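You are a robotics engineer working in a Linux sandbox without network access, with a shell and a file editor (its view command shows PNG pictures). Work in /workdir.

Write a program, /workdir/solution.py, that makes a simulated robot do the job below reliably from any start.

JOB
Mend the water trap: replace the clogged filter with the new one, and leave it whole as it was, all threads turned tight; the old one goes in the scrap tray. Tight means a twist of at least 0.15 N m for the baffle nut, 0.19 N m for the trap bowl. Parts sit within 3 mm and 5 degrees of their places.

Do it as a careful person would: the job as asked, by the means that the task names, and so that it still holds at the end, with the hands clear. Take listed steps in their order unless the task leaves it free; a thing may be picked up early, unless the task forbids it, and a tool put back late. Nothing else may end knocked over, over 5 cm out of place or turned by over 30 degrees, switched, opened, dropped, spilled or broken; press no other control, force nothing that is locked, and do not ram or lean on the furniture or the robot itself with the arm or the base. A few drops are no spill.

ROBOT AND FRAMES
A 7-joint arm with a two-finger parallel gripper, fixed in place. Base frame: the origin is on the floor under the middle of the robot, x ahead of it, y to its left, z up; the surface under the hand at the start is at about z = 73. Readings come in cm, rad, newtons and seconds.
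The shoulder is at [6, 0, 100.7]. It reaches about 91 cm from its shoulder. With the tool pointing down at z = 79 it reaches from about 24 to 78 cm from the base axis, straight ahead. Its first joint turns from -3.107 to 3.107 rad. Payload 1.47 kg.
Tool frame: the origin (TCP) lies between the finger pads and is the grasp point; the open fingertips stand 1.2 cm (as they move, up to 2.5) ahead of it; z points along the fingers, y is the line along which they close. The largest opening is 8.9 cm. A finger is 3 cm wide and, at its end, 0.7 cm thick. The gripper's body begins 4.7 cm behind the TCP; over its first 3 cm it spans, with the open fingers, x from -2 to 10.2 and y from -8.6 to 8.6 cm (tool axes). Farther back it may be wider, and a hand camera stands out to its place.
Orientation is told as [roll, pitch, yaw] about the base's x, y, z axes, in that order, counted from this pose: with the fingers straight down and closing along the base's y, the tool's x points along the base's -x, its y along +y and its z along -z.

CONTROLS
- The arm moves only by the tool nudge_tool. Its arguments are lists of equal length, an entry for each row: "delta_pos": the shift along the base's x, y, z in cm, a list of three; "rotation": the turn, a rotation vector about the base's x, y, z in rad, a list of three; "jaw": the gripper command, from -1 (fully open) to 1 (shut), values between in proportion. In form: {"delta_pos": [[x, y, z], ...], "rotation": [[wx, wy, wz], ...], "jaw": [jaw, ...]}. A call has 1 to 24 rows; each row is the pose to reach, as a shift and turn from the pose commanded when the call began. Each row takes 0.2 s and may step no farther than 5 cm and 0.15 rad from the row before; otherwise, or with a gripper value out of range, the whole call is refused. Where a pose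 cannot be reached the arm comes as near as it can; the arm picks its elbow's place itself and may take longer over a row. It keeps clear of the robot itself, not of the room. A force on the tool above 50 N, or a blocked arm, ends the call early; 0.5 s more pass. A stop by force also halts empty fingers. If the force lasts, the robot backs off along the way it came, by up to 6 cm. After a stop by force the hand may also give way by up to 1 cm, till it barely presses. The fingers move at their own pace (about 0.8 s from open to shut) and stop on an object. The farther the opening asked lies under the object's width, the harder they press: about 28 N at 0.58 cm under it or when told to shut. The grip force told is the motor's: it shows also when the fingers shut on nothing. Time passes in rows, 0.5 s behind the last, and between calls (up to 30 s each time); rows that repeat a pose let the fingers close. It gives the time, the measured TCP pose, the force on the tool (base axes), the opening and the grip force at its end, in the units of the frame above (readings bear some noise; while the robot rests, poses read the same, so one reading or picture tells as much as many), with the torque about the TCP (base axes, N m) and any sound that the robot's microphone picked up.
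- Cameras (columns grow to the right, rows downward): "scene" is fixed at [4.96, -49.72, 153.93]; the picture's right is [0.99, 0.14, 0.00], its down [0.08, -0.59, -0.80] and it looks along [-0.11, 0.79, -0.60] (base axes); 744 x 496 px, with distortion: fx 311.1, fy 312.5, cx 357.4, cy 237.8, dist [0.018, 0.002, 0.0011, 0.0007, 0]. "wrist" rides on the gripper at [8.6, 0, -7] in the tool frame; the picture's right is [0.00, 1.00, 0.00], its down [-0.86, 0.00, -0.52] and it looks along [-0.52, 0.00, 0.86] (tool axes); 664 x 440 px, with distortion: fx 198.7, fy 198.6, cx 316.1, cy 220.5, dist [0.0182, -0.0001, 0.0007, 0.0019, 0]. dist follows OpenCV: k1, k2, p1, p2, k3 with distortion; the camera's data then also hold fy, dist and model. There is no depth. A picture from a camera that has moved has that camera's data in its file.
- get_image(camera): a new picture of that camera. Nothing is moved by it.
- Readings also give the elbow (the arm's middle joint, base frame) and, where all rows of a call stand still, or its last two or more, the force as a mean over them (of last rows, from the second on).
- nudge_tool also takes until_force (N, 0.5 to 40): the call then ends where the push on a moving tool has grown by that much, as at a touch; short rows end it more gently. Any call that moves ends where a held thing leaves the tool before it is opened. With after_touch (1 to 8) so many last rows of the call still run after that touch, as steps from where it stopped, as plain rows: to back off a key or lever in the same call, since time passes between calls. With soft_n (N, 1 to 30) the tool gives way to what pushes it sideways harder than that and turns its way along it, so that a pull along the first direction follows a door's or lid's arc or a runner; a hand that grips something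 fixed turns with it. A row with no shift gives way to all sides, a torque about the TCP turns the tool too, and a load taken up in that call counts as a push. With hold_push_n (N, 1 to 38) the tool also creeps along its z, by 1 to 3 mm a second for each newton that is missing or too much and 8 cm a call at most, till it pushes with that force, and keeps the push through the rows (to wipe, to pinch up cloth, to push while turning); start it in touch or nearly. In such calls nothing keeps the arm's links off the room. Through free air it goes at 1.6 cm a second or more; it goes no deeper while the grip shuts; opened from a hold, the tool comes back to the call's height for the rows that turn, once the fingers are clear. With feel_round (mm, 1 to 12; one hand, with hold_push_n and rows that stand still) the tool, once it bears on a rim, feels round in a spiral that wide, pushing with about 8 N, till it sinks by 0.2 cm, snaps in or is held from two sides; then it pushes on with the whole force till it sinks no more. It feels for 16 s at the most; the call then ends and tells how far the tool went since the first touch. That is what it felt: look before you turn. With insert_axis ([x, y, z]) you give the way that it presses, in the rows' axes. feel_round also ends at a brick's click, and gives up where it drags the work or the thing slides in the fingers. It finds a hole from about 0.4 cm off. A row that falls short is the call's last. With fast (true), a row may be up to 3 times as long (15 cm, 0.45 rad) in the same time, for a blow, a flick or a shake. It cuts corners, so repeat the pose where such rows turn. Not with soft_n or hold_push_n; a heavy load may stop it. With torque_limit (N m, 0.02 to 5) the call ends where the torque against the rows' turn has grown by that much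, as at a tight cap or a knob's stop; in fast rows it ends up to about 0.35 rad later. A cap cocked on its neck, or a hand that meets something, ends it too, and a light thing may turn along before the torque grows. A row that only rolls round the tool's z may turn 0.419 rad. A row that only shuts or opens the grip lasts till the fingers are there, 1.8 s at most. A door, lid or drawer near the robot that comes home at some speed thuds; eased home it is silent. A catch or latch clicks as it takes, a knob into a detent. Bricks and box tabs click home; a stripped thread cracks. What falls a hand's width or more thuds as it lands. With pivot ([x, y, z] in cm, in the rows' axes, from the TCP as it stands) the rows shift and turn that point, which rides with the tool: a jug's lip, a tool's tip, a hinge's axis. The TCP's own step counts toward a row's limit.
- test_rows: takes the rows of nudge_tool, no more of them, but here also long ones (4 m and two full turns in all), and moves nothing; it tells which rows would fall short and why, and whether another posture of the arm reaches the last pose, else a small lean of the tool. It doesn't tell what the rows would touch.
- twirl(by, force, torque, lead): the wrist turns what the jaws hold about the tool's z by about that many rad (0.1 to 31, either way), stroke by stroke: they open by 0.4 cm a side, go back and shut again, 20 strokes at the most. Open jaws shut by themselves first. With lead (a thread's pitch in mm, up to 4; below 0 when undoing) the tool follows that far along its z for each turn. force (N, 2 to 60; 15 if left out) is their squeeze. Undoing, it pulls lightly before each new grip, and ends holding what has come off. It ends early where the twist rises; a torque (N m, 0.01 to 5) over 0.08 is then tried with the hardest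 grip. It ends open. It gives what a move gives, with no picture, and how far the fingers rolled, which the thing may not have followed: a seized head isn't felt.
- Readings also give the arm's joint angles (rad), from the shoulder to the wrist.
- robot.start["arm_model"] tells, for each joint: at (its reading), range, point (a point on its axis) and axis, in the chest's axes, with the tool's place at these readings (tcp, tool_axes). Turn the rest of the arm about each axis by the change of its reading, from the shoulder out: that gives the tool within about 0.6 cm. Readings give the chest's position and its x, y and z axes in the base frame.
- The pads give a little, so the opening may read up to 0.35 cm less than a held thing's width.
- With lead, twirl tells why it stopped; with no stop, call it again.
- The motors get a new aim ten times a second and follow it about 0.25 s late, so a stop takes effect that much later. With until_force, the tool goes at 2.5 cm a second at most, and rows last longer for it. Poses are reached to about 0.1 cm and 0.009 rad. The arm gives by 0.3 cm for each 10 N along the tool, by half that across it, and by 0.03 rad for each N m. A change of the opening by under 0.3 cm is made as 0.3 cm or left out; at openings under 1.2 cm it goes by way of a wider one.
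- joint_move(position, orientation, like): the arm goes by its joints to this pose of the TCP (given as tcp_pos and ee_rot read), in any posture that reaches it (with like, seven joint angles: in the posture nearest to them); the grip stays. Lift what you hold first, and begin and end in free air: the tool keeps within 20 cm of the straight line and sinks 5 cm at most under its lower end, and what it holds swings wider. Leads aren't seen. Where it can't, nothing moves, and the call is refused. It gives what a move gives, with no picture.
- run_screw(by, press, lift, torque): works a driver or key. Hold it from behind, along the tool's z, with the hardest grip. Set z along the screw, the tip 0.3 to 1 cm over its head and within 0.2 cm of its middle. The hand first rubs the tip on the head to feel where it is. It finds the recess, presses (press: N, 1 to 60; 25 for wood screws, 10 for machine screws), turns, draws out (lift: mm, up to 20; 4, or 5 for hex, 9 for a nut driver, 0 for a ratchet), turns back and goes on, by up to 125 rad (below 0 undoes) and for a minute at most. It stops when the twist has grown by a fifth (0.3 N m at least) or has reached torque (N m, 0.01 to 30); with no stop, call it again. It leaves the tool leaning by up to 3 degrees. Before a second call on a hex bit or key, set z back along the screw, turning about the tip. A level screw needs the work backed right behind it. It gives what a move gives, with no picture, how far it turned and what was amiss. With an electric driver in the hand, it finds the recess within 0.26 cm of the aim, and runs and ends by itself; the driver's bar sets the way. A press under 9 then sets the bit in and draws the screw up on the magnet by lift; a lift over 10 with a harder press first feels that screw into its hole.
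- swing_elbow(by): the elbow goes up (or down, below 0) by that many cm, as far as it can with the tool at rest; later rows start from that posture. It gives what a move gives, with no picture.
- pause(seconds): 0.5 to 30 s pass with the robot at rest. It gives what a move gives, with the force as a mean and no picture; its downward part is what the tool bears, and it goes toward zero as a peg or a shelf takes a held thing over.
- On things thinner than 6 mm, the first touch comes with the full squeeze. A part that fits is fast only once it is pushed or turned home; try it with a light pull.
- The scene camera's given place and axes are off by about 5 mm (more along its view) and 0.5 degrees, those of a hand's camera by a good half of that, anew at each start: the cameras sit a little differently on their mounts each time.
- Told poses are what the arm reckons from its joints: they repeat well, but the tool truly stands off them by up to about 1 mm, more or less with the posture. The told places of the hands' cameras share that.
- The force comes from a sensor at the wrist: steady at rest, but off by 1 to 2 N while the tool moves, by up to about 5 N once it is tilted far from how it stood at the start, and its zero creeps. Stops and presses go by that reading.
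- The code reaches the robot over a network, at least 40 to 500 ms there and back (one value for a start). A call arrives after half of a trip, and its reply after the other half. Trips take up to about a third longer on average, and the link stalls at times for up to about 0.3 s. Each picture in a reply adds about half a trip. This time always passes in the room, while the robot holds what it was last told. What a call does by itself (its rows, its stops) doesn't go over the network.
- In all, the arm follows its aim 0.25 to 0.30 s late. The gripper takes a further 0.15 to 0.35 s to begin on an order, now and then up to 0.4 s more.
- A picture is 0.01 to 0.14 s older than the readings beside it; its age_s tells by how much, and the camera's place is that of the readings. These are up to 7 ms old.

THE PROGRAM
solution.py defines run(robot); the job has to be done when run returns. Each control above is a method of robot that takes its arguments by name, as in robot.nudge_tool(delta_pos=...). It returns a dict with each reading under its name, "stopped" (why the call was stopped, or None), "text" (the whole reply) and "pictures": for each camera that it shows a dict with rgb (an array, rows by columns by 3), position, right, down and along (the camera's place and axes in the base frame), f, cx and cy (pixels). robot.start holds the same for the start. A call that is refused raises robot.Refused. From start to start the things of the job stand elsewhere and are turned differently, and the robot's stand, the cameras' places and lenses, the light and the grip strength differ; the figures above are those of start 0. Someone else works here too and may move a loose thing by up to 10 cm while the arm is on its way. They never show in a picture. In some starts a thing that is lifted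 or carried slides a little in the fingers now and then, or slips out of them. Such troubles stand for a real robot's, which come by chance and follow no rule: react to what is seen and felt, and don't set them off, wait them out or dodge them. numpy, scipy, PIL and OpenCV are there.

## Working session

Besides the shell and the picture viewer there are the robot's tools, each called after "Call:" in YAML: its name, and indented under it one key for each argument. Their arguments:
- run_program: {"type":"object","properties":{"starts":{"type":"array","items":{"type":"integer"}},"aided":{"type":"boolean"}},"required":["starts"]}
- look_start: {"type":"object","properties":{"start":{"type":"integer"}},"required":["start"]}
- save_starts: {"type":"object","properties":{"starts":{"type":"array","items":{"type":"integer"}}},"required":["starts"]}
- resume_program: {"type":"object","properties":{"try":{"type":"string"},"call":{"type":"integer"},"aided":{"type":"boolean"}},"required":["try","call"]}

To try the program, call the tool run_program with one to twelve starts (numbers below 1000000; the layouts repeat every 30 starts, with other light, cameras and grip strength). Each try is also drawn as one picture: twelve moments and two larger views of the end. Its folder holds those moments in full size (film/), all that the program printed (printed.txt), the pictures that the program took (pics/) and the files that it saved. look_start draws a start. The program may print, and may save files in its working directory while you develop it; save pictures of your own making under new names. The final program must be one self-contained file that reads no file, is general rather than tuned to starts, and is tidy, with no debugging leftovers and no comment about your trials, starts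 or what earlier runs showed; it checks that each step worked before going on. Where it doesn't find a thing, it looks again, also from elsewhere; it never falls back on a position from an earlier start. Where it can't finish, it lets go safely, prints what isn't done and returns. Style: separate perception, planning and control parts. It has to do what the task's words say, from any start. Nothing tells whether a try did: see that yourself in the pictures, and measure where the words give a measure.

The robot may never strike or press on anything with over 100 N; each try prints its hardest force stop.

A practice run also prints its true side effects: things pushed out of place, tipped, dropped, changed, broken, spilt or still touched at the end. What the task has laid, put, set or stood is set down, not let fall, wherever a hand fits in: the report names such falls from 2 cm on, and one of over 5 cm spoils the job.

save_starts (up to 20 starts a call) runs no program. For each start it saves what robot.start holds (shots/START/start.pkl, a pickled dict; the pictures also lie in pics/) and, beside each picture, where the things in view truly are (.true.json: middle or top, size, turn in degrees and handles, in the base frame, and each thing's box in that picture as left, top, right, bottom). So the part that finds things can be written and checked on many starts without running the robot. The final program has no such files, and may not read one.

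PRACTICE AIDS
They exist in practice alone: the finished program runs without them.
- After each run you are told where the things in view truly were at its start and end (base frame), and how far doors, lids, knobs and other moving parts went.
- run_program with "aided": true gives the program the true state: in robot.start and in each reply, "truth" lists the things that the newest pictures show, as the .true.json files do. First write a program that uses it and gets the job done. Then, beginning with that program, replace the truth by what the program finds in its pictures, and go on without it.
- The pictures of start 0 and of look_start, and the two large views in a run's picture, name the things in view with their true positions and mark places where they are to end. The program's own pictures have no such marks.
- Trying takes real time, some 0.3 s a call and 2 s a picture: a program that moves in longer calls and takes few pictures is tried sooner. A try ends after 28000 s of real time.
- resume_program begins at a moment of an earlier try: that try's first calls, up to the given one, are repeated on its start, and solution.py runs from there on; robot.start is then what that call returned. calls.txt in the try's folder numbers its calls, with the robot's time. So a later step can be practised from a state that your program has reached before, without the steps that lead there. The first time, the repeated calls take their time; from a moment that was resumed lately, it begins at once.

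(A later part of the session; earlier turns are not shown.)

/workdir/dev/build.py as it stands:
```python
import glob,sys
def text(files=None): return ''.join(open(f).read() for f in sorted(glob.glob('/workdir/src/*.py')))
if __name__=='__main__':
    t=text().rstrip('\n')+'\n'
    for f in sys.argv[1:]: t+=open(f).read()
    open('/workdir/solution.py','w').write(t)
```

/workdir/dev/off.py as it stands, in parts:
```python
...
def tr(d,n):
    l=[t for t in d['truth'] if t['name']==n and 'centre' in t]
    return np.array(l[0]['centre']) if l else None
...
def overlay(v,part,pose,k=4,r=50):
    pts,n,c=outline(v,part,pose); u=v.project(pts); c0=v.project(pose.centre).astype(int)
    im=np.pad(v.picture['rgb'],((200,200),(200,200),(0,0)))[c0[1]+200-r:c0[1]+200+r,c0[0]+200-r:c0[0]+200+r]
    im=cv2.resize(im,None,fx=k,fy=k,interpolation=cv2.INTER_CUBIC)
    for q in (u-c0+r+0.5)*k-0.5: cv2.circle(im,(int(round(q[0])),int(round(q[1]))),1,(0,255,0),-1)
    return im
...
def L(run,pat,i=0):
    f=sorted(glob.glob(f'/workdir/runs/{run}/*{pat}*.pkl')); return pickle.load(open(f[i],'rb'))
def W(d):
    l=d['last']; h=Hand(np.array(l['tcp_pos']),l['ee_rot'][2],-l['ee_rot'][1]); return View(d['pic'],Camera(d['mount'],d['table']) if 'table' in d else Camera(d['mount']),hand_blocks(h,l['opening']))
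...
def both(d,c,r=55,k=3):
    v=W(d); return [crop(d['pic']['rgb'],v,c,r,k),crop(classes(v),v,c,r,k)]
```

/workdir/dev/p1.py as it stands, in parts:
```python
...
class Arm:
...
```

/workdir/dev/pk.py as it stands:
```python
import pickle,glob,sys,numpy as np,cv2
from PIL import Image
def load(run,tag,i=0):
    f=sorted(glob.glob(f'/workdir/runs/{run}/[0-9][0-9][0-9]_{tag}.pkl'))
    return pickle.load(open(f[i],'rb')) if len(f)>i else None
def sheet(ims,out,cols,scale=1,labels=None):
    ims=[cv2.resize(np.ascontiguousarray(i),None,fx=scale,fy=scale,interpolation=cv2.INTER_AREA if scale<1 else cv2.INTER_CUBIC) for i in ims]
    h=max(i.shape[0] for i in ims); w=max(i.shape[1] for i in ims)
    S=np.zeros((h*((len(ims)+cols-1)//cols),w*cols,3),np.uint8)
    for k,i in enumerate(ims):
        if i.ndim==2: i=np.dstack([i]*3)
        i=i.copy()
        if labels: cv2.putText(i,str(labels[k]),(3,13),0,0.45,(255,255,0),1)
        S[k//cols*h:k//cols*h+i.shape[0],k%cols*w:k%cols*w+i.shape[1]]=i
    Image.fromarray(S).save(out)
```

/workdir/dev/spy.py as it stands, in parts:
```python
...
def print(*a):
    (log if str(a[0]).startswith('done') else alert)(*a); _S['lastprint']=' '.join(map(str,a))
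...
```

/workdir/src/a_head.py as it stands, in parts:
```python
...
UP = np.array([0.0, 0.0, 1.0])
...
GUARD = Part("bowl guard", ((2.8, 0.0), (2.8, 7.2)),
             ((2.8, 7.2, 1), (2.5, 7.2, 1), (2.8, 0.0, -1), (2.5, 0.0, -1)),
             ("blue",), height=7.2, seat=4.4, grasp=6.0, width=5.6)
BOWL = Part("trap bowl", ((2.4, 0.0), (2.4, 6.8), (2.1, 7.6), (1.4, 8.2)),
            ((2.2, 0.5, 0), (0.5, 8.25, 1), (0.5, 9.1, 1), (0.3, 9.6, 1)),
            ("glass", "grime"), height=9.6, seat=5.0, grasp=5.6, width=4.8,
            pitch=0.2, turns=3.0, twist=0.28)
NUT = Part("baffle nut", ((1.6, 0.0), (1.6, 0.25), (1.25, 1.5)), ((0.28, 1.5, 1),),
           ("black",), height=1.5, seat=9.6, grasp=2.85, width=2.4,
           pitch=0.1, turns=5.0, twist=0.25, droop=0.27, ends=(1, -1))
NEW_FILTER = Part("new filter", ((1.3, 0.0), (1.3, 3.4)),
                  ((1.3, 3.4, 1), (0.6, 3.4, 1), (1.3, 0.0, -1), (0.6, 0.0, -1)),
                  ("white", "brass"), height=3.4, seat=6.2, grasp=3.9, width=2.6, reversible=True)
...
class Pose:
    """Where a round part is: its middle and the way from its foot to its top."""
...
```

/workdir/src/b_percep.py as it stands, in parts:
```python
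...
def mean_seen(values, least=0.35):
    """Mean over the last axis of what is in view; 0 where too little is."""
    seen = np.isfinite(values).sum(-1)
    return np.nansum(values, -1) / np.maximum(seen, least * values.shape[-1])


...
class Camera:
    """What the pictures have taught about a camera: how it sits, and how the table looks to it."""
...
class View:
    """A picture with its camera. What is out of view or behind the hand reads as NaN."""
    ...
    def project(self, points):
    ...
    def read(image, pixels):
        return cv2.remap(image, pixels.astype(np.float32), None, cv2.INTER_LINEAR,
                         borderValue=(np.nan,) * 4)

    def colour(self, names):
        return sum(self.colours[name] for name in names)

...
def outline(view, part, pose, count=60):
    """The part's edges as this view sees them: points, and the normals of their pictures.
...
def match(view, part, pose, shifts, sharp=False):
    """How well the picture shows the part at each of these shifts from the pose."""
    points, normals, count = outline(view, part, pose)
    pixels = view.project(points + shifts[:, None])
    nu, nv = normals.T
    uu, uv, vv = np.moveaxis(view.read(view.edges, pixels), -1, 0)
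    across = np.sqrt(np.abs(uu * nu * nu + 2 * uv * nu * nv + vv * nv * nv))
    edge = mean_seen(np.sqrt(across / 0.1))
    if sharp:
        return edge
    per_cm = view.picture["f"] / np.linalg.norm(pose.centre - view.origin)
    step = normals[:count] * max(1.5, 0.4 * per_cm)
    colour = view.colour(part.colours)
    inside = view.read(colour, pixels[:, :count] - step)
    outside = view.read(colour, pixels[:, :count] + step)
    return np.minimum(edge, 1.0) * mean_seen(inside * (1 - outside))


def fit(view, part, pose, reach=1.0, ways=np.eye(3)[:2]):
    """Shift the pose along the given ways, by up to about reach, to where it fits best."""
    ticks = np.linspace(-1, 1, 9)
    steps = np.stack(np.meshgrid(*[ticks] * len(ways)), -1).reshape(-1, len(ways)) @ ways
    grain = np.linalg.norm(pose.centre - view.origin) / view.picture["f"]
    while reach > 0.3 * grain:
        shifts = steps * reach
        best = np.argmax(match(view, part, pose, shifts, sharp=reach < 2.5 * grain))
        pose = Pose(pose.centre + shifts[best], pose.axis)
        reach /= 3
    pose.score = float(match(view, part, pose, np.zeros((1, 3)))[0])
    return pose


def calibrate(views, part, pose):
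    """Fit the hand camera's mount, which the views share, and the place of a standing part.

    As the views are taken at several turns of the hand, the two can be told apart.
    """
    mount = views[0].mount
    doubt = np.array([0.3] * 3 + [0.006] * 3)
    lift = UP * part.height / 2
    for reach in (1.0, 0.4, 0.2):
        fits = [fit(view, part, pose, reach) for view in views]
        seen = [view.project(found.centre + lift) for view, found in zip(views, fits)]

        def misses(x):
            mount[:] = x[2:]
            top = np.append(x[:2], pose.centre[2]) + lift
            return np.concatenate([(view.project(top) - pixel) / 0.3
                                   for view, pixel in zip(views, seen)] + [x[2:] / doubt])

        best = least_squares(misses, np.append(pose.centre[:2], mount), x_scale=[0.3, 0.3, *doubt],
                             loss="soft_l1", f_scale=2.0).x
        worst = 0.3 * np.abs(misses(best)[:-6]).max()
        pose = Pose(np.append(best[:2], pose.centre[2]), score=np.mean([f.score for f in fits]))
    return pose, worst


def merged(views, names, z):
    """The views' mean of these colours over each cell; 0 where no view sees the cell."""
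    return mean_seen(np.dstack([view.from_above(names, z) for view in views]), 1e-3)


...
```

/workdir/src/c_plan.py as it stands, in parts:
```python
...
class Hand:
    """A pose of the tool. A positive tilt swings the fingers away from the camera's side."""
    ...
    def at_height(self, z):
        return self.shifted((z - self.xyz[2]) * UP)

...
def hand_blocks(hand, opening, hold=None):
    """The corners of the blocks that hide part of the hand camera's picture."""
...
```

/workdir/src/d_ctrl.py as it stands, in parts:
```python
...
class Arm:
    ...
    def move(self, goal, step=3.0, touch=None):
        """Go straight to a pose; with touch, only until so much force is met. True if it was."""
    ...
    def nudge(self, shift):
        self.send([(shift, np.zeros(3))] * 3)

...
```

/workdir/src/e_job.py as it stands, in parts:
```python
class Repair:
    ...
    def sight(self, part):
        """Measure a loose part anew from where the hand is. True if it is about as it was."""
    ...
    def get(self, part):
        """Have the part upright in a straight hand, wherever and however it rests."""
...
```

```bash
cd /workdir && cat > dev/t6.py <<'E'
exec(open('/workdir/dev/off.py').read())
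Z=np.zeros((1,3))
def icp(views,part,pose):
    mount=views[0].mount; doubt=np.array([0.3]*3+[0.006]*3)
    for reach in (3.0,2.0,1.5):
        data=[]
        for view in views:
            pts,n,_=outline(view,part,pose,120); px=view.project(pts)
            t=np.linspace(-reach,reach,25)
            uu,uv,vv=np.moveaxis(view.read(view.edges,px+t[:,None,None]*n),-1,0); nu,nv=n.T
            e=np.nan_to_num(np.abs(uu*nu*nu+2*uv*nu*nv+vv*nv*nv))
            w=e**3; off=(w*t[:,None]).sum(0)/(w.sum(0)+1e-18); ok=(e.max(0)>0.03**2)&(np.abs(e.argmax(0)-12)<11)
            data.append((view,(pts-pose.centre)[ok],n[ok],(px+off[:,None]*n)[ok]))
        def misses(x):
            mount[:]=x[2:]; c=np.append(x[:2],pose.centre[2])
            return np.concatenate([((v.project(p+c)-q)*n).sum(-1)/SIG for v,p,n,q in data]+[x[2:]/doubt])
        best=least_squares(misses,np.append(pose.centre[:2],mount),x_scale=[.3,.3,*doubt],loss='soft_l1',f_scale=0.5/SIG*3).x; misses(best)
        pose=Pose(np.append(best[:2],pose.centre[2]))
    return pose
SIG=3.0
PARTS={'bafflenut':(NUT,'baffle nut'),'trapbowl':(BOWL,'trap bowl'),'newfilter':(NEW_FILTER,'new filter'),'bowlguard':(GUARD,'bowl guard')}
for run in sorted(glob.glob('runs/018*')):
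    F=sorted(glob.glob(run+'/*.pkl')); D=[pickle.load(open(f,'rb')) for f in F[:5]]; true=tr(D[3],'bowl guard')
    S=[(k,pickle.load(open(f,'rb'))) for k in PARTS for f in [f for f in F if f'pick_up.{k}-sight' in f][-1:]]
    for mode in ('3','5','icp3','icp5'):
        cam=Camera(); vs=[]
        for d in D:
            l=d['last']; vs.append(View(d['pic'],cam,hand_blocks(Hand(np.array(l['tcp_pos']),l['ee_rot'][2],-l['ee_rot'][1]),l['opening'])))
        use=vs[-int(mode[-1]):]
        g,w=calibrate(use,GUARD,Pose(true+[.2,-.2,0]))
        if 'icp' in mode: g=icp(use,GUARD,g)
        s=''
        for k,d in S:
            d['mount']=cam.mount; v=W(d); part,n=PARTS[k]; c=tr(d,n); p=fit(v,part,Pose(c),0.8)
            e=Rotation.from_euler('xyz',d['last']['ee_rot']).inv().apply(p.centre-c-(g.centre-true))
            s+=' %s %+.2f %+.2f (%.2f)'%(k[:3],e[0],e[1],p.score)
        print(run[-2:],mode.ljust(4),(g.centre-true)[:2],'%.1f'%w,cam.mount[:3],(cam.mount[3:]*100).round(1),s)
E
python3 dev/t6.py
```

```text
30 3    [-0.16  0.11] 1.0 [0.02 0.29 0.  ] [0.1 0.2 0.1]  baf -0.09 +0.14 (0.94) tra -0.02 +0.17 (0.49) new -0.20 +0.18 (0.78) bow -0.00 +0.28 (0.61)
30 5    [-0.16  0.07] 0.4 [-0.18  0.23 -0.42] [ 0.5 -0.3  0.2]  baf -0.03 +0.08 (0.94) tra -0.07 +0.06 (0.54) new -0.17 +0.05 (0.77) bow -0.03 +0.05 (0.87)
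30 icp3 [-0.07  0.08] 1.0 [-0.16  0.26 -0.79] [ 0.7 -0.1 -0.1]  baf +0.03 +0.01 (0.93) tra +0.01 -0.02 (0.53) new -0.07 -0.05 (0.77) bow +0.02 -0.05 (1.00)
30 icp5 [-0.08  0.08] 0.4 [-0.24  0.23 -0.88] [ 0.9 -0.5 -0. ]  baf +0.06 -0.01 (0.93) tra +0.15 -0.04 (0.53) new -0.04 -0.07 (0.77) bow +0.03 -0.06 (1.00)
33 3    [0.03 0.09] 0.2 [ 0.13 -0.19  0.01] [-0. -0.  0.]  baf +0.01 +0.05 (0.78) new -0.01 -0.05 (0.86)
33 5    [0.04 0.09] 0.2 [ 0.09 -0.07 -0.25] [-0.5 -0.2 -0.2]  baf +0.07 +0.02 (0.77) new +0.16 -0.08 (0.86)
33 icp3 [0.05 0.09] 0.2 [ 0.14 -0.29 -0.2 ] [ 0.7 -0.   0. ]  baf -0.05 +0.01 (0.78) new +0.04 -0.07 (0.85)
33 icp5 [0.05 0.09] 0.2 [ 0.13 -0.24 -0.21] [ 0.4 -0.1 -0. ]  baf -0.04 +0.02 (0.79) new +0.06 -0.07 (0.86)
36 3    [-0.17  0.1 ] 0.2 [-0.3   0.12 -0.  ] [-0.   0.2  0. ]  baf +0.04 +0.09 (0.86) tra +0.03 +0.08 (0.59) new -0.16 +0.09 (0.85) bow -0.13 +0.29 (0.80)
36 5    [-0.1   0.08] 0.5 [-0.33  0.25 -0.41] [-0.4  0.1  0.1]  baf +0.08 +0.06 (0.85) tra +0.04 +0.01 (0.58) new -0.06 +0.03 (0.84) bow -0.02 +0.08 (1.00)
36 icp3 [-0.08  0.07] 0.2 [-0.35  0.07 -0.5 ] [ 0.6  0.  -0. ]  baf +0.06 +0.04 (0.84) tra +0.05 -0.01 (0.59) new -0.06 +0.02 (0.84) bow -0.04 +0.06 (1.00)
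36 icp5 [-0.08  0.08] 0.5 [-0.36  0.11 -0.53] [ 0.5 -0.   0. ]  baf +0.08 +0.03 (0.84) tra +0.17 -0.01 (0.59) new -0.05 +0.01 (0.84) bow -0.02 +0.05 (1.00)
37 3    [-0.09 -0.05] 0.4 [-0.12 -0.08  0.04] [-0.1 -0.  -0. ]  baf +0.14 +0.02 (0.92) tra -0.07 -0.04 (0.59) new -0.10 -0.02 (0.83) bow -0.08 +0.05 (1.00)
37 5    [-0.04 -0.04] 0.8 [-0.24 -0.06 -0.36] [ 0.  -0.6 -0.3]  baf +0.25 -0.07 (0.93) tra +0.14 -0.09 (0.55) new +0.09 -0.08 (0.82) bow +0.01 -0.03 (1.00)
37 icp3 [-0.05 -0.04] 0.4 [-0.15 -0.13 -0.23] [ 0.4 -0.2 -0.1]  baf +0.17 +0.04 (0.92) tra -0.03 -0.07 (0.56) new +0.04 -0.05 (0.82) bow -0.02 -0.00 (1.00)
37 icp5 [-0.04 -0.03] 0.8 [-0.19 -0.18 -0.27] [ 0.7 -0.4 -0.2]  baf +0.17 +0.02 (0.92) tra -0.03 -0.09 (0.56) new +0.05 -0.06 (0.82) bow -0.02 -0.02 (1.00)
42 3    [ 0.02 -0.03] 0.4 [ 0.1  -0.39 -0.  ] [-0.4  0.   0.1]  baf +0.10 +0.04 (0.91) tra -0.02 -0.02 (0.60) new -0.08 +0.01 (0.86) bow +0.05 -0.02 (1.00)
42 5    [ 0.03 -0.02] 0.4 [ 0.08 -0.39 -0.08] [-0.3 -0.1 -0.1]  baf +0.13 +0.04 (0.91) tra -0.01 -0.03 (0.58) new -0.07 -0.00 (0.85) bow +0.07 -0.02 (1.00)
42 icp3 [ 0.02 -0.02] 0.4 [ 0.1  -0.46 -0.06] [0.1 0.  0.1]  baf +0.12 +0.04 (0.91) tra -0.00 -0.03 (0.58) new -0.07 +0.01 (0.86) bow +0.06 -0.02 (1.00)
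42 icp5 [ 0.03 -0.02] 0.4 [ 0.11 -0.48 -0.08] [0.2 0.1 0.1]  baf +0.13 +0.04 (0.91) tra -0.00 -0.03 (0.58) new -0.07 +0.00 (0.85) bow +0.07 -0.02 (1.00)
43 3    [ 0.03 -0.14] 0.4 [-0.23 -0.   -0.01] [-0.1  0.2 -0. ]  baf -0.04 +0.04 (0.91) tra -0.02 +0.05 (0.60) new -0.14 +0.07 (0.81) bow -0.11 -0.04 (0.99)
43 5    [ 0.03 -0.14] 0.3 [-0.3  -0.06 -0.06] [ 0.3 -0.2  0. ]  baf -0.04 +0.04 (0.91) tra -0.01 +0.04 (0.60) new -0.13 +0.06 (0.81) bow -0.11 -0.05 (0.99)
43 icp3 [ 0.06 -0.15] 0.4 [-0.27 -0.06 -0.38] [ 0.4  0.1 -0. ]  baf +0.03 +0.03 (0.91) tra +0.00 -0.00 (0.60) new -0.03 +0.03 (0.82) bow +0.08 -0.08 (1.00)
43 icp5 [ 0.07 -0.14] 0.3 [-0.27 -0.06 -0.42] [0.4 0.  0. ]  baf +0.03 +0.02 (0.91) tra +0.00 -0.01 (0.60) new -0.04 +0.02 (0.82) bow +0.08 -0.08 (1.00)
49 3    [-0.02  0.05] 0.1 [ 0.16 -0.02  0.01] [ 0.  -0.1 -0. ]  baf +0.13 -0.03 (0.91) new +0.01 +0.01 (0.78)
49 5    [-0.08  0.01] 0.4 [ 0.22 -0.02  0.38] [ 0.1  0.2 -0.6]  baf +0.09 +0.05 (0.92) new -0.08 +0.09 (0.78)
49 icp3 [-0.02  0.04] 0.1 [ 0.17 -0.14 -0.02] [ 0.8 -0.   0. ]  baf +0.13 -0.02 (0.91) new -0.06 +0.01 (0.77)
49 icp5 [-0.01  0.03] 0.4 [ 0.26 -0.1  -0.03] [ 0.5  0.5 -0.2]  baf +0.12 -0.03 (0.91) new -0.00 +0.02 (0.78)
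59 3    [ 0.11 -0.06] 1.6 [ 0.05  0.06 -0.03] [-0.2  0.1  0.1]  baf +0.02 +0.08 (0.94) tra -0.06 +0.04 (0.36) new -0.18 -0.05 (0.67) bow -0.09 +0.22 (0.52)
59 5    [0.02 0.04] 0.6 [ 0.15 -0.   -0.14] [-0.5  0.7 -0.7]  baf +0.01 +0.12 (0.94) tra -0.06 +0.13 (0.39) new -0.24 +0.07 (0.68) bow +0.04 +0.15 (0.64)
59 icp3 [ 0.15 -0.02] 1.6 [-0.01 -0.18 -0.61] [ 1.2 -0.1 -0.1]  baf +0.03 -0.02 (0.93) tra +0.08 -0.04 (0.44) new -0.05 -0.12 (0.67) bow -0.06 -0.03 (0.94)
59 icp5 [0.14 0.04] 0.6 [ 0.19 -0.01 -1.05] [-0.1  1.  -0.1]  baf +0.10 +0.01 (0.93) tra +0.28 -0.07 (0.41) new +0.12 -0.05 (0.69) bow +0.02 +0.00 (1.00)
```

```bash
cd /workdir && for s in 36 42 43 59; do sed -n '/> lower_onto_trap.bafflenut/,/start_thread/p' runs/018_start$s/log.txt | grep 'until\|in hand' | cut -c1-150; done; grep -n 'nut' dev/p1.py | head; cat > dev/x1.py <<'E'

def run(robot):
    arm=Arm(robot); arm.asked=0.0
    def show(t): 
        l=arm.last; print(t,l['tcp_pos'],l['ee_rot'][:2],'F',l.get('mean force',l['ft_force']),'M',l['moment'],l['opening'],l['stopped'] and l['stopped'][20:60],[ (t['centre'],t['tilt']) for t in l.get('truth',[]) if t['name'] in('baffle nut','new filter')])
    show('start')
    h=arm.hand
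    arm.move(h.at_height(86.5)); show('near')
    for i in range(12):
        arm.nudge(-0.1*UP); show(i)
        if abs(arm.force[2])>8: break
_n=Arm.note
def _nn(s,r): s.last=r; _n(s,r)
Arm.note=_nn
E
python3 dev/build.py dev/x1.py
```

```text
 474.6   in hand baffle nut [ 0.05  0.05 -2.03] 0
 482.7      289 nudge 9 {'until_force': 4} [69.01, 5.07, 85.92] [0.0, -0.52] F [2.0, -1.0, -0.5] M 0.01 o 2.4 q7 -2.405 in row 8: the force on the too
 444.5   in hand baffle nut [ 0.06 -0.03 -2.05] 0
 451.6      278 nudge 9 {'until_force': 4} [68.92, 20.07, 85.95] [-0.002, -0.293] F [0.3, 0.5, 0.5] M 0.02 o 2.4 q7 -2.435 in row 8: the force on the 
 458.6   in hand baffle nut [ 0.05 -0.07 -2.01] 0
 467.0      282 nudge 9 {'until_force': 4} [68.98, 4.9, 85.91] [0.003, -0.525] F [-1.0, 2.0, -0.3] M 0.02 o 2.39 q7 -2.471 in row 8: the force on the 
 498.2   in hand baffle nut [ 0.09  0.04 -2.12] 0
 505.3      287 nudge 9 {'until_force': 4} [68.94, -4.89, 85.93] [0.009, -0.681] F [-1.5, 2.4, -1.0] M 0.01 o 2.56 q7 -2.468 in row 8: the force on th
115:    a.go([*a.p[:2],90]); a.go([*c,90],y1,3.9); a.pic('nut_top'); a.go([*c,88],y0); a.pic('nut_top')
117:    tn=undo(a,'baffle nut',c,85.45,yn,3.9,0.1); a.hold('baffle nut')
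118:    carry(a,'baffle nut',pn,90,yn+ST); setdown(a,'baffle nut',75.85,4.2)
125:    pick(a,'baffle nut',2.87,4.2,yn+ST,90)
126:    carry(a,'baffle nut',c,89,yn+ST); a.go([*c,87.5]); a.fine([*c,87.5]); a.pic('nut_over'); print(a.T['baffle nut'])
127:    a.go([*c,85],step=0.15,until_force=3); a.say('nut on'); a.hold(None)
128:    doup(a,'baffle nut',c,yn+ST,3.9,0.1,0.25,tn); a.grip(4.2); a.go([*c,91]); a.pic('nut_done')
```

Call:
resume_program:
  try: "018_start37"
  call: 284
  aided: true

```text
start 37: the program ran to its end; ended at 485 s after 11 calls; force stops 0; side effects: trap baffle is still touched; picture: runs/019_start37/film.png
truly, at the start (base frame, cm): new filter middle [82.2, 17.1, 74.7], turned -49.0 degrees; baffle nut middle [69.0, 20.0, 83.3], turned -90.0 degrees; trap bowl middle [69.0, 20.0, 82.8], turned -90.0 degrees; bowl guard middle [69.0, 20.0, 81.0], turned -90.0 degrees; clogged filter middle [69.0, 20.0, 80.9], turned -90.0 degrees; scrap tray top [52.7, 23.1, 73.4], turned -43.0 degrees
truly, at the end (base frame, cm): new filter middle [69.1, 20.0, 80.9], turned 39.0 degrees; baffle nut middle [69.0, 20.0, 83.8], turned 13.0 degrees; trap bowl middle [45.1, 10.5, 77.8], turned -147.0 degrees; bowl guard middle [59.5, 8.6, 76.6], turned -98.0 degrees; clogged filter middle [52.6, 23.0, 75.1], turned -131.0 degrees; scrap tray top [52.7, 23.1, 73.4], turned -43.0 degrees; scrap tray middle [52.7, 23.1, 74.1], turned -43.0 degrees; water trap leaflet middle [80.6, -11.3, 86.3], turned -83.0 degrees
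start [68.84, 19.97, 87.8] [-0.002, 0.011] F [0.3, 0.1, -0.1] M [-0.02, 0.06, 0.0] 2.42 None [([69.1, 20.0, 80.9], 0), ([68.9, 19.9, 85.7], 1)]
near [68.81, 19.93, 86.48] [-0.002, 0.011] F [0.1, -0.1, -0.1] M [0.01, 0.02, 0.0] 2.42 None [([69.1, 20.0, 80.9], 0), ([68.8, 19.9, 84.4], 1)]
0 [68.8, 19.95, 86.37] [-0.002, 0.011] F [0.06, -0.17, -0.15] M [0.02, 0.02, 0.01] 2.42 None [([69.1, 20.0, 80.9], 0), ([68.8, 19.9, 84.3], 1)]
1 [68.77, 19.94, 86.24] [-0.002, 0.011] F [0.14, -0.09, -0.09] M [-0.01, 0.04, 0.01] 2.42 None [([69.1, 20.0, 80.9], 0), ([68.8, 19.9, 84.1], 1)]
2 [68.77, 20.09, 86.16] [-0.002, 0.012] F [1.06, 1.14, 0.14] M [0.0, 0.04, 0.02] 2.54 None [([69.1, 20.0, 80.9], 0), ([69.0, 20.0, 83.8], 0)]
3 [68.77, 20.09, 86.16] [-0.004, 0.012] F [0.8, 2.94, 1.13] M [-0.08, 0.12, 0.04] 2.54 None [([69.1, 20.0, 80.9], 0), ([69.0, 20.0, 83.8], 0)]
4 [68.77, 20.09, 86.16] [-0.002, 0.012] F [-0.07, 2.6, 2.48] M [-0.08, 0.14, 0.03] 2.54 None [([69.1, 20.0, 80.9], 0), ([69.0, 20.0, 83.8], 0)]
5 [68.77, 20.08, 86.16] [-0.002, 0.01] F [-1.0, 2.24, 3.83] M [-0.05, 0.15, 0.03] 2.54 None [([69.1, 20.0, 80.9], 0), ([69.0, 20.0, 83.8], 0)]
6 [68.77, 20.08, 86.15] [0.0, 0.01] F [-1.96, 1.84, 5.2] M [-0.01, 0.15, 0.03] 2.54 None [([69.1, 20.0, 80.9], 0), ([69.0, 20.0, 83.8], 0)]
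7 [68.77, 20.08, 86.15] [0.0, 0.01] F [-2.8, 1.52, 6.51] M [-0.03, 0.16, 0.02] 2.54 None [([69.1, 20.0, 80.9], 0), ([69.0, 20.0, 83.8], 0)]
8 [68.77, 20.08, 86.15] [0.0, 0.01] F [-3.09, 1.41, 7.2] M [-0.01, 0.18, 0.03] 2.54 None [([69.1, 20.0, 80.9], 0), ([69.0, 20.0, 83.8], 0)]
9 [68.77, 20.08, 86.15] [0.002, 0.009] F [-3.81, 1.12, 8.17] M [-0.03, 0.14, 0.04] 2.54 None [([69.1, 20.0, 80.9], 0), ([69.0, 20.0, 83.8], 0)]
```

```bash
cd /workdir && python3 - <<'E'
p='src/b_percep.py'; s=open(p).read()
a=s.index('def calibrate('); b=s.index('def merged(')
s=s[:a]+'''def edge_points(view, part, pose, reach):
    """Points of the part's outline, the normals of their pictures, and the nearest real edges."""
    points, normals, _ = outline(view, part, pose, 120)
    pixels, offsets = view.project(points), np.linspace(-reach, reach, 25)[:, None]
    strength = np.nan_to_num(view.contrast(pixels + offsets[..., None] * normals, normals))
    found = (strength.max(0) > 0.03) & (np.abs(strength.argmax(0) - 12) < 11)
    weights = strength[:, found] ** 6
    offset = (weights * offsets).sum(0) / weights.sum(0)
    return points[found] - pose.centre, normals[found], pixels[found] + offset[:, None] * normals[found]


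def calibrate(views, part, pose):
    """Fit the hand camera's mount, which the views share, and the place of a standing part.

    As the views are taken at several turns of the hand, the two can be told apart.
    """
    mount = views[0].mount
    doubt = np.array([0.3, 0.3, 0.5, 0.006, 0.006, 0.006])
    for reach in (1.0, 0.3, 0.0, 0.0):
        edges = [edge_points(view, part, fit(view, part, pose, reach, np.eye(3)), 2.0) for view in views]

        def misses(x):
            mount[:] = x[2:]
            centre = np.append(x[:2], pose.centre[2])
            return np.concatenate([((view.project(points + centre) - pixels) * normals).sum(-1) / 3
                                   for view, (points, normals, pixels) in zip(views, edges)] + [x[2:] / doubt])

        best = least_squares(misses, np.append(pose.centre[:2], mount), x_scale=[0.3, 0.3, *doubt],
                             loss="soft_l1", f_scale=0.5).x
        mount[:] = best[2:]
        pose = Pose(np.append(best[:2], pose.centre[2]))
    return replace(pose, score=min(fit(view, part, pose, 0.0).score for view in views))


'''+s[b:]
s=s.replace('''    def colour(self, names):''','''    def contrast(self, pixels, normals):
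        """How strongly the picture changes along these normals."""
        uu, uv, vv = np.moveaxis(self.read(self.edges, pixels), -1, 0)
        nu, nv = normals.T
        return np.sqrt(np.abs(uu * nu * nu + 2 * uv * nu * nv + vv * nv * nv))

    def colour(self, names):''')
s=s.replace('''    nu, nv = normals.T
    uu, uv, vv = np.moveaxis(view.read(view.edges, pixels), -1, 0)
    across = np.sqrt(np.abs(uu * nu * nu + 2 * uv * nu * nv + vv * nv * nv))
    edge = mean_seen(np.sqrt(across / 0.1))
''','''    edge = mean_seen(np.sqrt(view.contrast(pixels, normals) / 0.1))
''')
s=s.replace("return np.minimum(edge, 1.0) * mean_seen(inside * (1 - outside))","return edge * mean_seen(inside * (1 - outside))")
s=s.replace('''    pose.score = float(match(view, part, pose, np.zeros((1, 3)))[0])
    return pose
''','''    return replace(pose, score=float(match(view, part, pose, np.zeros((1, 3)))[0]))
''')
open(p,'w').write(s)
E
cat > dev/t6.py <<'E'
exec(open('/workdir/dev/off.py').read())
import time
PARTS={'bafflenut':(NUT,'baffle nut'),'trapbowl':(BOWL,'trap bowl'),'newfilter':(NEW_FILTER,'new filter'),'bowlguard':(GUARD,'bowl guard')}
M={}
for run in sorted(glob.glob('runs/018*')+glob.glob('runs/014*55')):
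    F=sorted(glob.glob(run+'/*.pkl')); D=[pickle.load(open(f,'rb')) for f in F[:5]]; true=tr(D[3],'bowl guard')
    S=[(k,pickle.load(open(f,'rb'))) for k in PARTS for f in [f for f in F if f'pick_up.{k}-sight' in f][-1:]]
    cam=Camera(); vs=[]
    for d in D:
        l=d['last']; vs.append(View(d['pic'],cam,hand_blocks(Hand(np.array(l['tcp_pos']),l['ee_rot'][2],-l['ee_rot'][1]),l['opening'])))
    t=time.time(); g=calibrate(vs[-3:],GUARD,Pose(true+[.5,-.5,0])); t=time.time()-t; M[run]=(cam.mount.copy(),g.centre-true)
    s=''
    for k,d in S:
        d['mount']=cam.mount; v=W(d); part,n=PARTS[k]; c=tr(d,n); p=fit(v,part,Pose(c),0.8)
        e=Rotation.from_euler('xyz',d['last']['ee_rot']).inv().apply(p.centre-c-(g.centre-true))
        s+=' %s %+.2f %+.2f (%.2f)'%(k[:3],e[0],e[1],p.score)
    print(run[-2:],(g.centre-true)[:2],'%.2f %.1fs'%(g.score,t),cam.mount[:3],(cam.mount[3:]*100).round(1),s)
pickle.dump(M,open('dev/M.pkl','wb'))
ims=[]
for run,pat,i in (('018_start59','pick_up.trapbowl-sight',0),('018_start59','pick_up.trapbowl-sight',1),('018_start30','pick_up.trapbowl-sight',1),('018_start37','put_down-sight.trapbowl',0)):
    d=L(run,pat,i); d['mount']=M['runs/'+run][0]; c=tr(d,'trap bowl'); ims+=both(d,c+[0,0,1],75,2)+[overlay(W(d),BOWL,fit(W(d),BOWL,Pose(c),0.5),2,75)]
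sheet(ims,'dev/v.png',3); print('ok')
E
python3 dev/t6.py
```

```text
55 [-0.05  0.04] 0.66 0.2s [ 0.04 -0.06  0.21] [ 1.8 -0.2 -0.1]  baf +0.02 -0.02 (1.30) tra +0.00 -0.06 (0.57) new +0.09 -0.05 (0.78) bow -0.03 +0.03 (1.06)
30 [-0.09  0.06] 0.72 0.2s [-0.17  0.25 -0.9 ] [ 1.  -0.1 -0.1]  baf +0.02 -0.03 (1.39) tra +0.14 -0.03 (0.53) new -0.03 -0.06 (0.89) bow +0.04 -0.05 (1.05)
33 [0.05 0.1 ] 0.85 0.2s [ 0.13 -0.31 -0.23] [ 0.9 -0.   0. ]  baf +0.05 +0.01 (1.07) new +0.06 -0.06 (0.94)
36 [-0.08  0.08] 0.79 0.3s [-0.34  0.04 -0.55] [0.9 0.1 0. ]  baf +0.09 -0.03 (1.27) tra +0.06 -0.01 (0.58) new -0.05 +0.02 (0.85) bow -0.02 +0.05 (1.13)
37 [-0.05 -0.04] 0.85 0.2s [-0.14 -0.14 -0.27] [ 0.5 -0.1 -0.1]  baf +0.12 -0.01 (1.44) tra -0.02 -0.08 (0.56) new +0.05 -0.05 (0.82) bow -0.02 +0.00 (1.16)
42 [ 0.03 -0.02] 0.85 0.2s [ 0.1  -0.47 -0.08] [0.2 0.  0.1]  baf +0.11 -0.02 (1.48) tra +0.01 -0.03 (0.58) new -0.07 +0.00 (0.85) bow +0.07 -0.02 (1.16)
43 [ 0.06 -0.14] 0.93 0.2s [-0.29 -0.13 -0.41] [ 0.9 -0.  -0.1]  baf +0.06 -0.04 (1.49) tra +0.02 -0.02 (0.67) new -0.02 +0.02 (0.81) bow -0.04 -0.10 (1.29)
49 [-0.01  0.04] 0.89 0.3s [ 0.17 -0.19 -0.02] [ 1.1 -0.1 -0. ]  baf +0.09 -0.03 (1.44) new -0.08 +0.00 (0.77)
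59 [0.13 0.06] 0.88 0.2s [-0.02 -0.11 -1.13] [ 0.6 -0.1 -0.1]  baf +0.15 -0.04 (1.27) tra +0.30 -0.06 (0.40) new +0.17 -0.07 (0.68) bow +0.04 -0.03 (1.05)
ok
```

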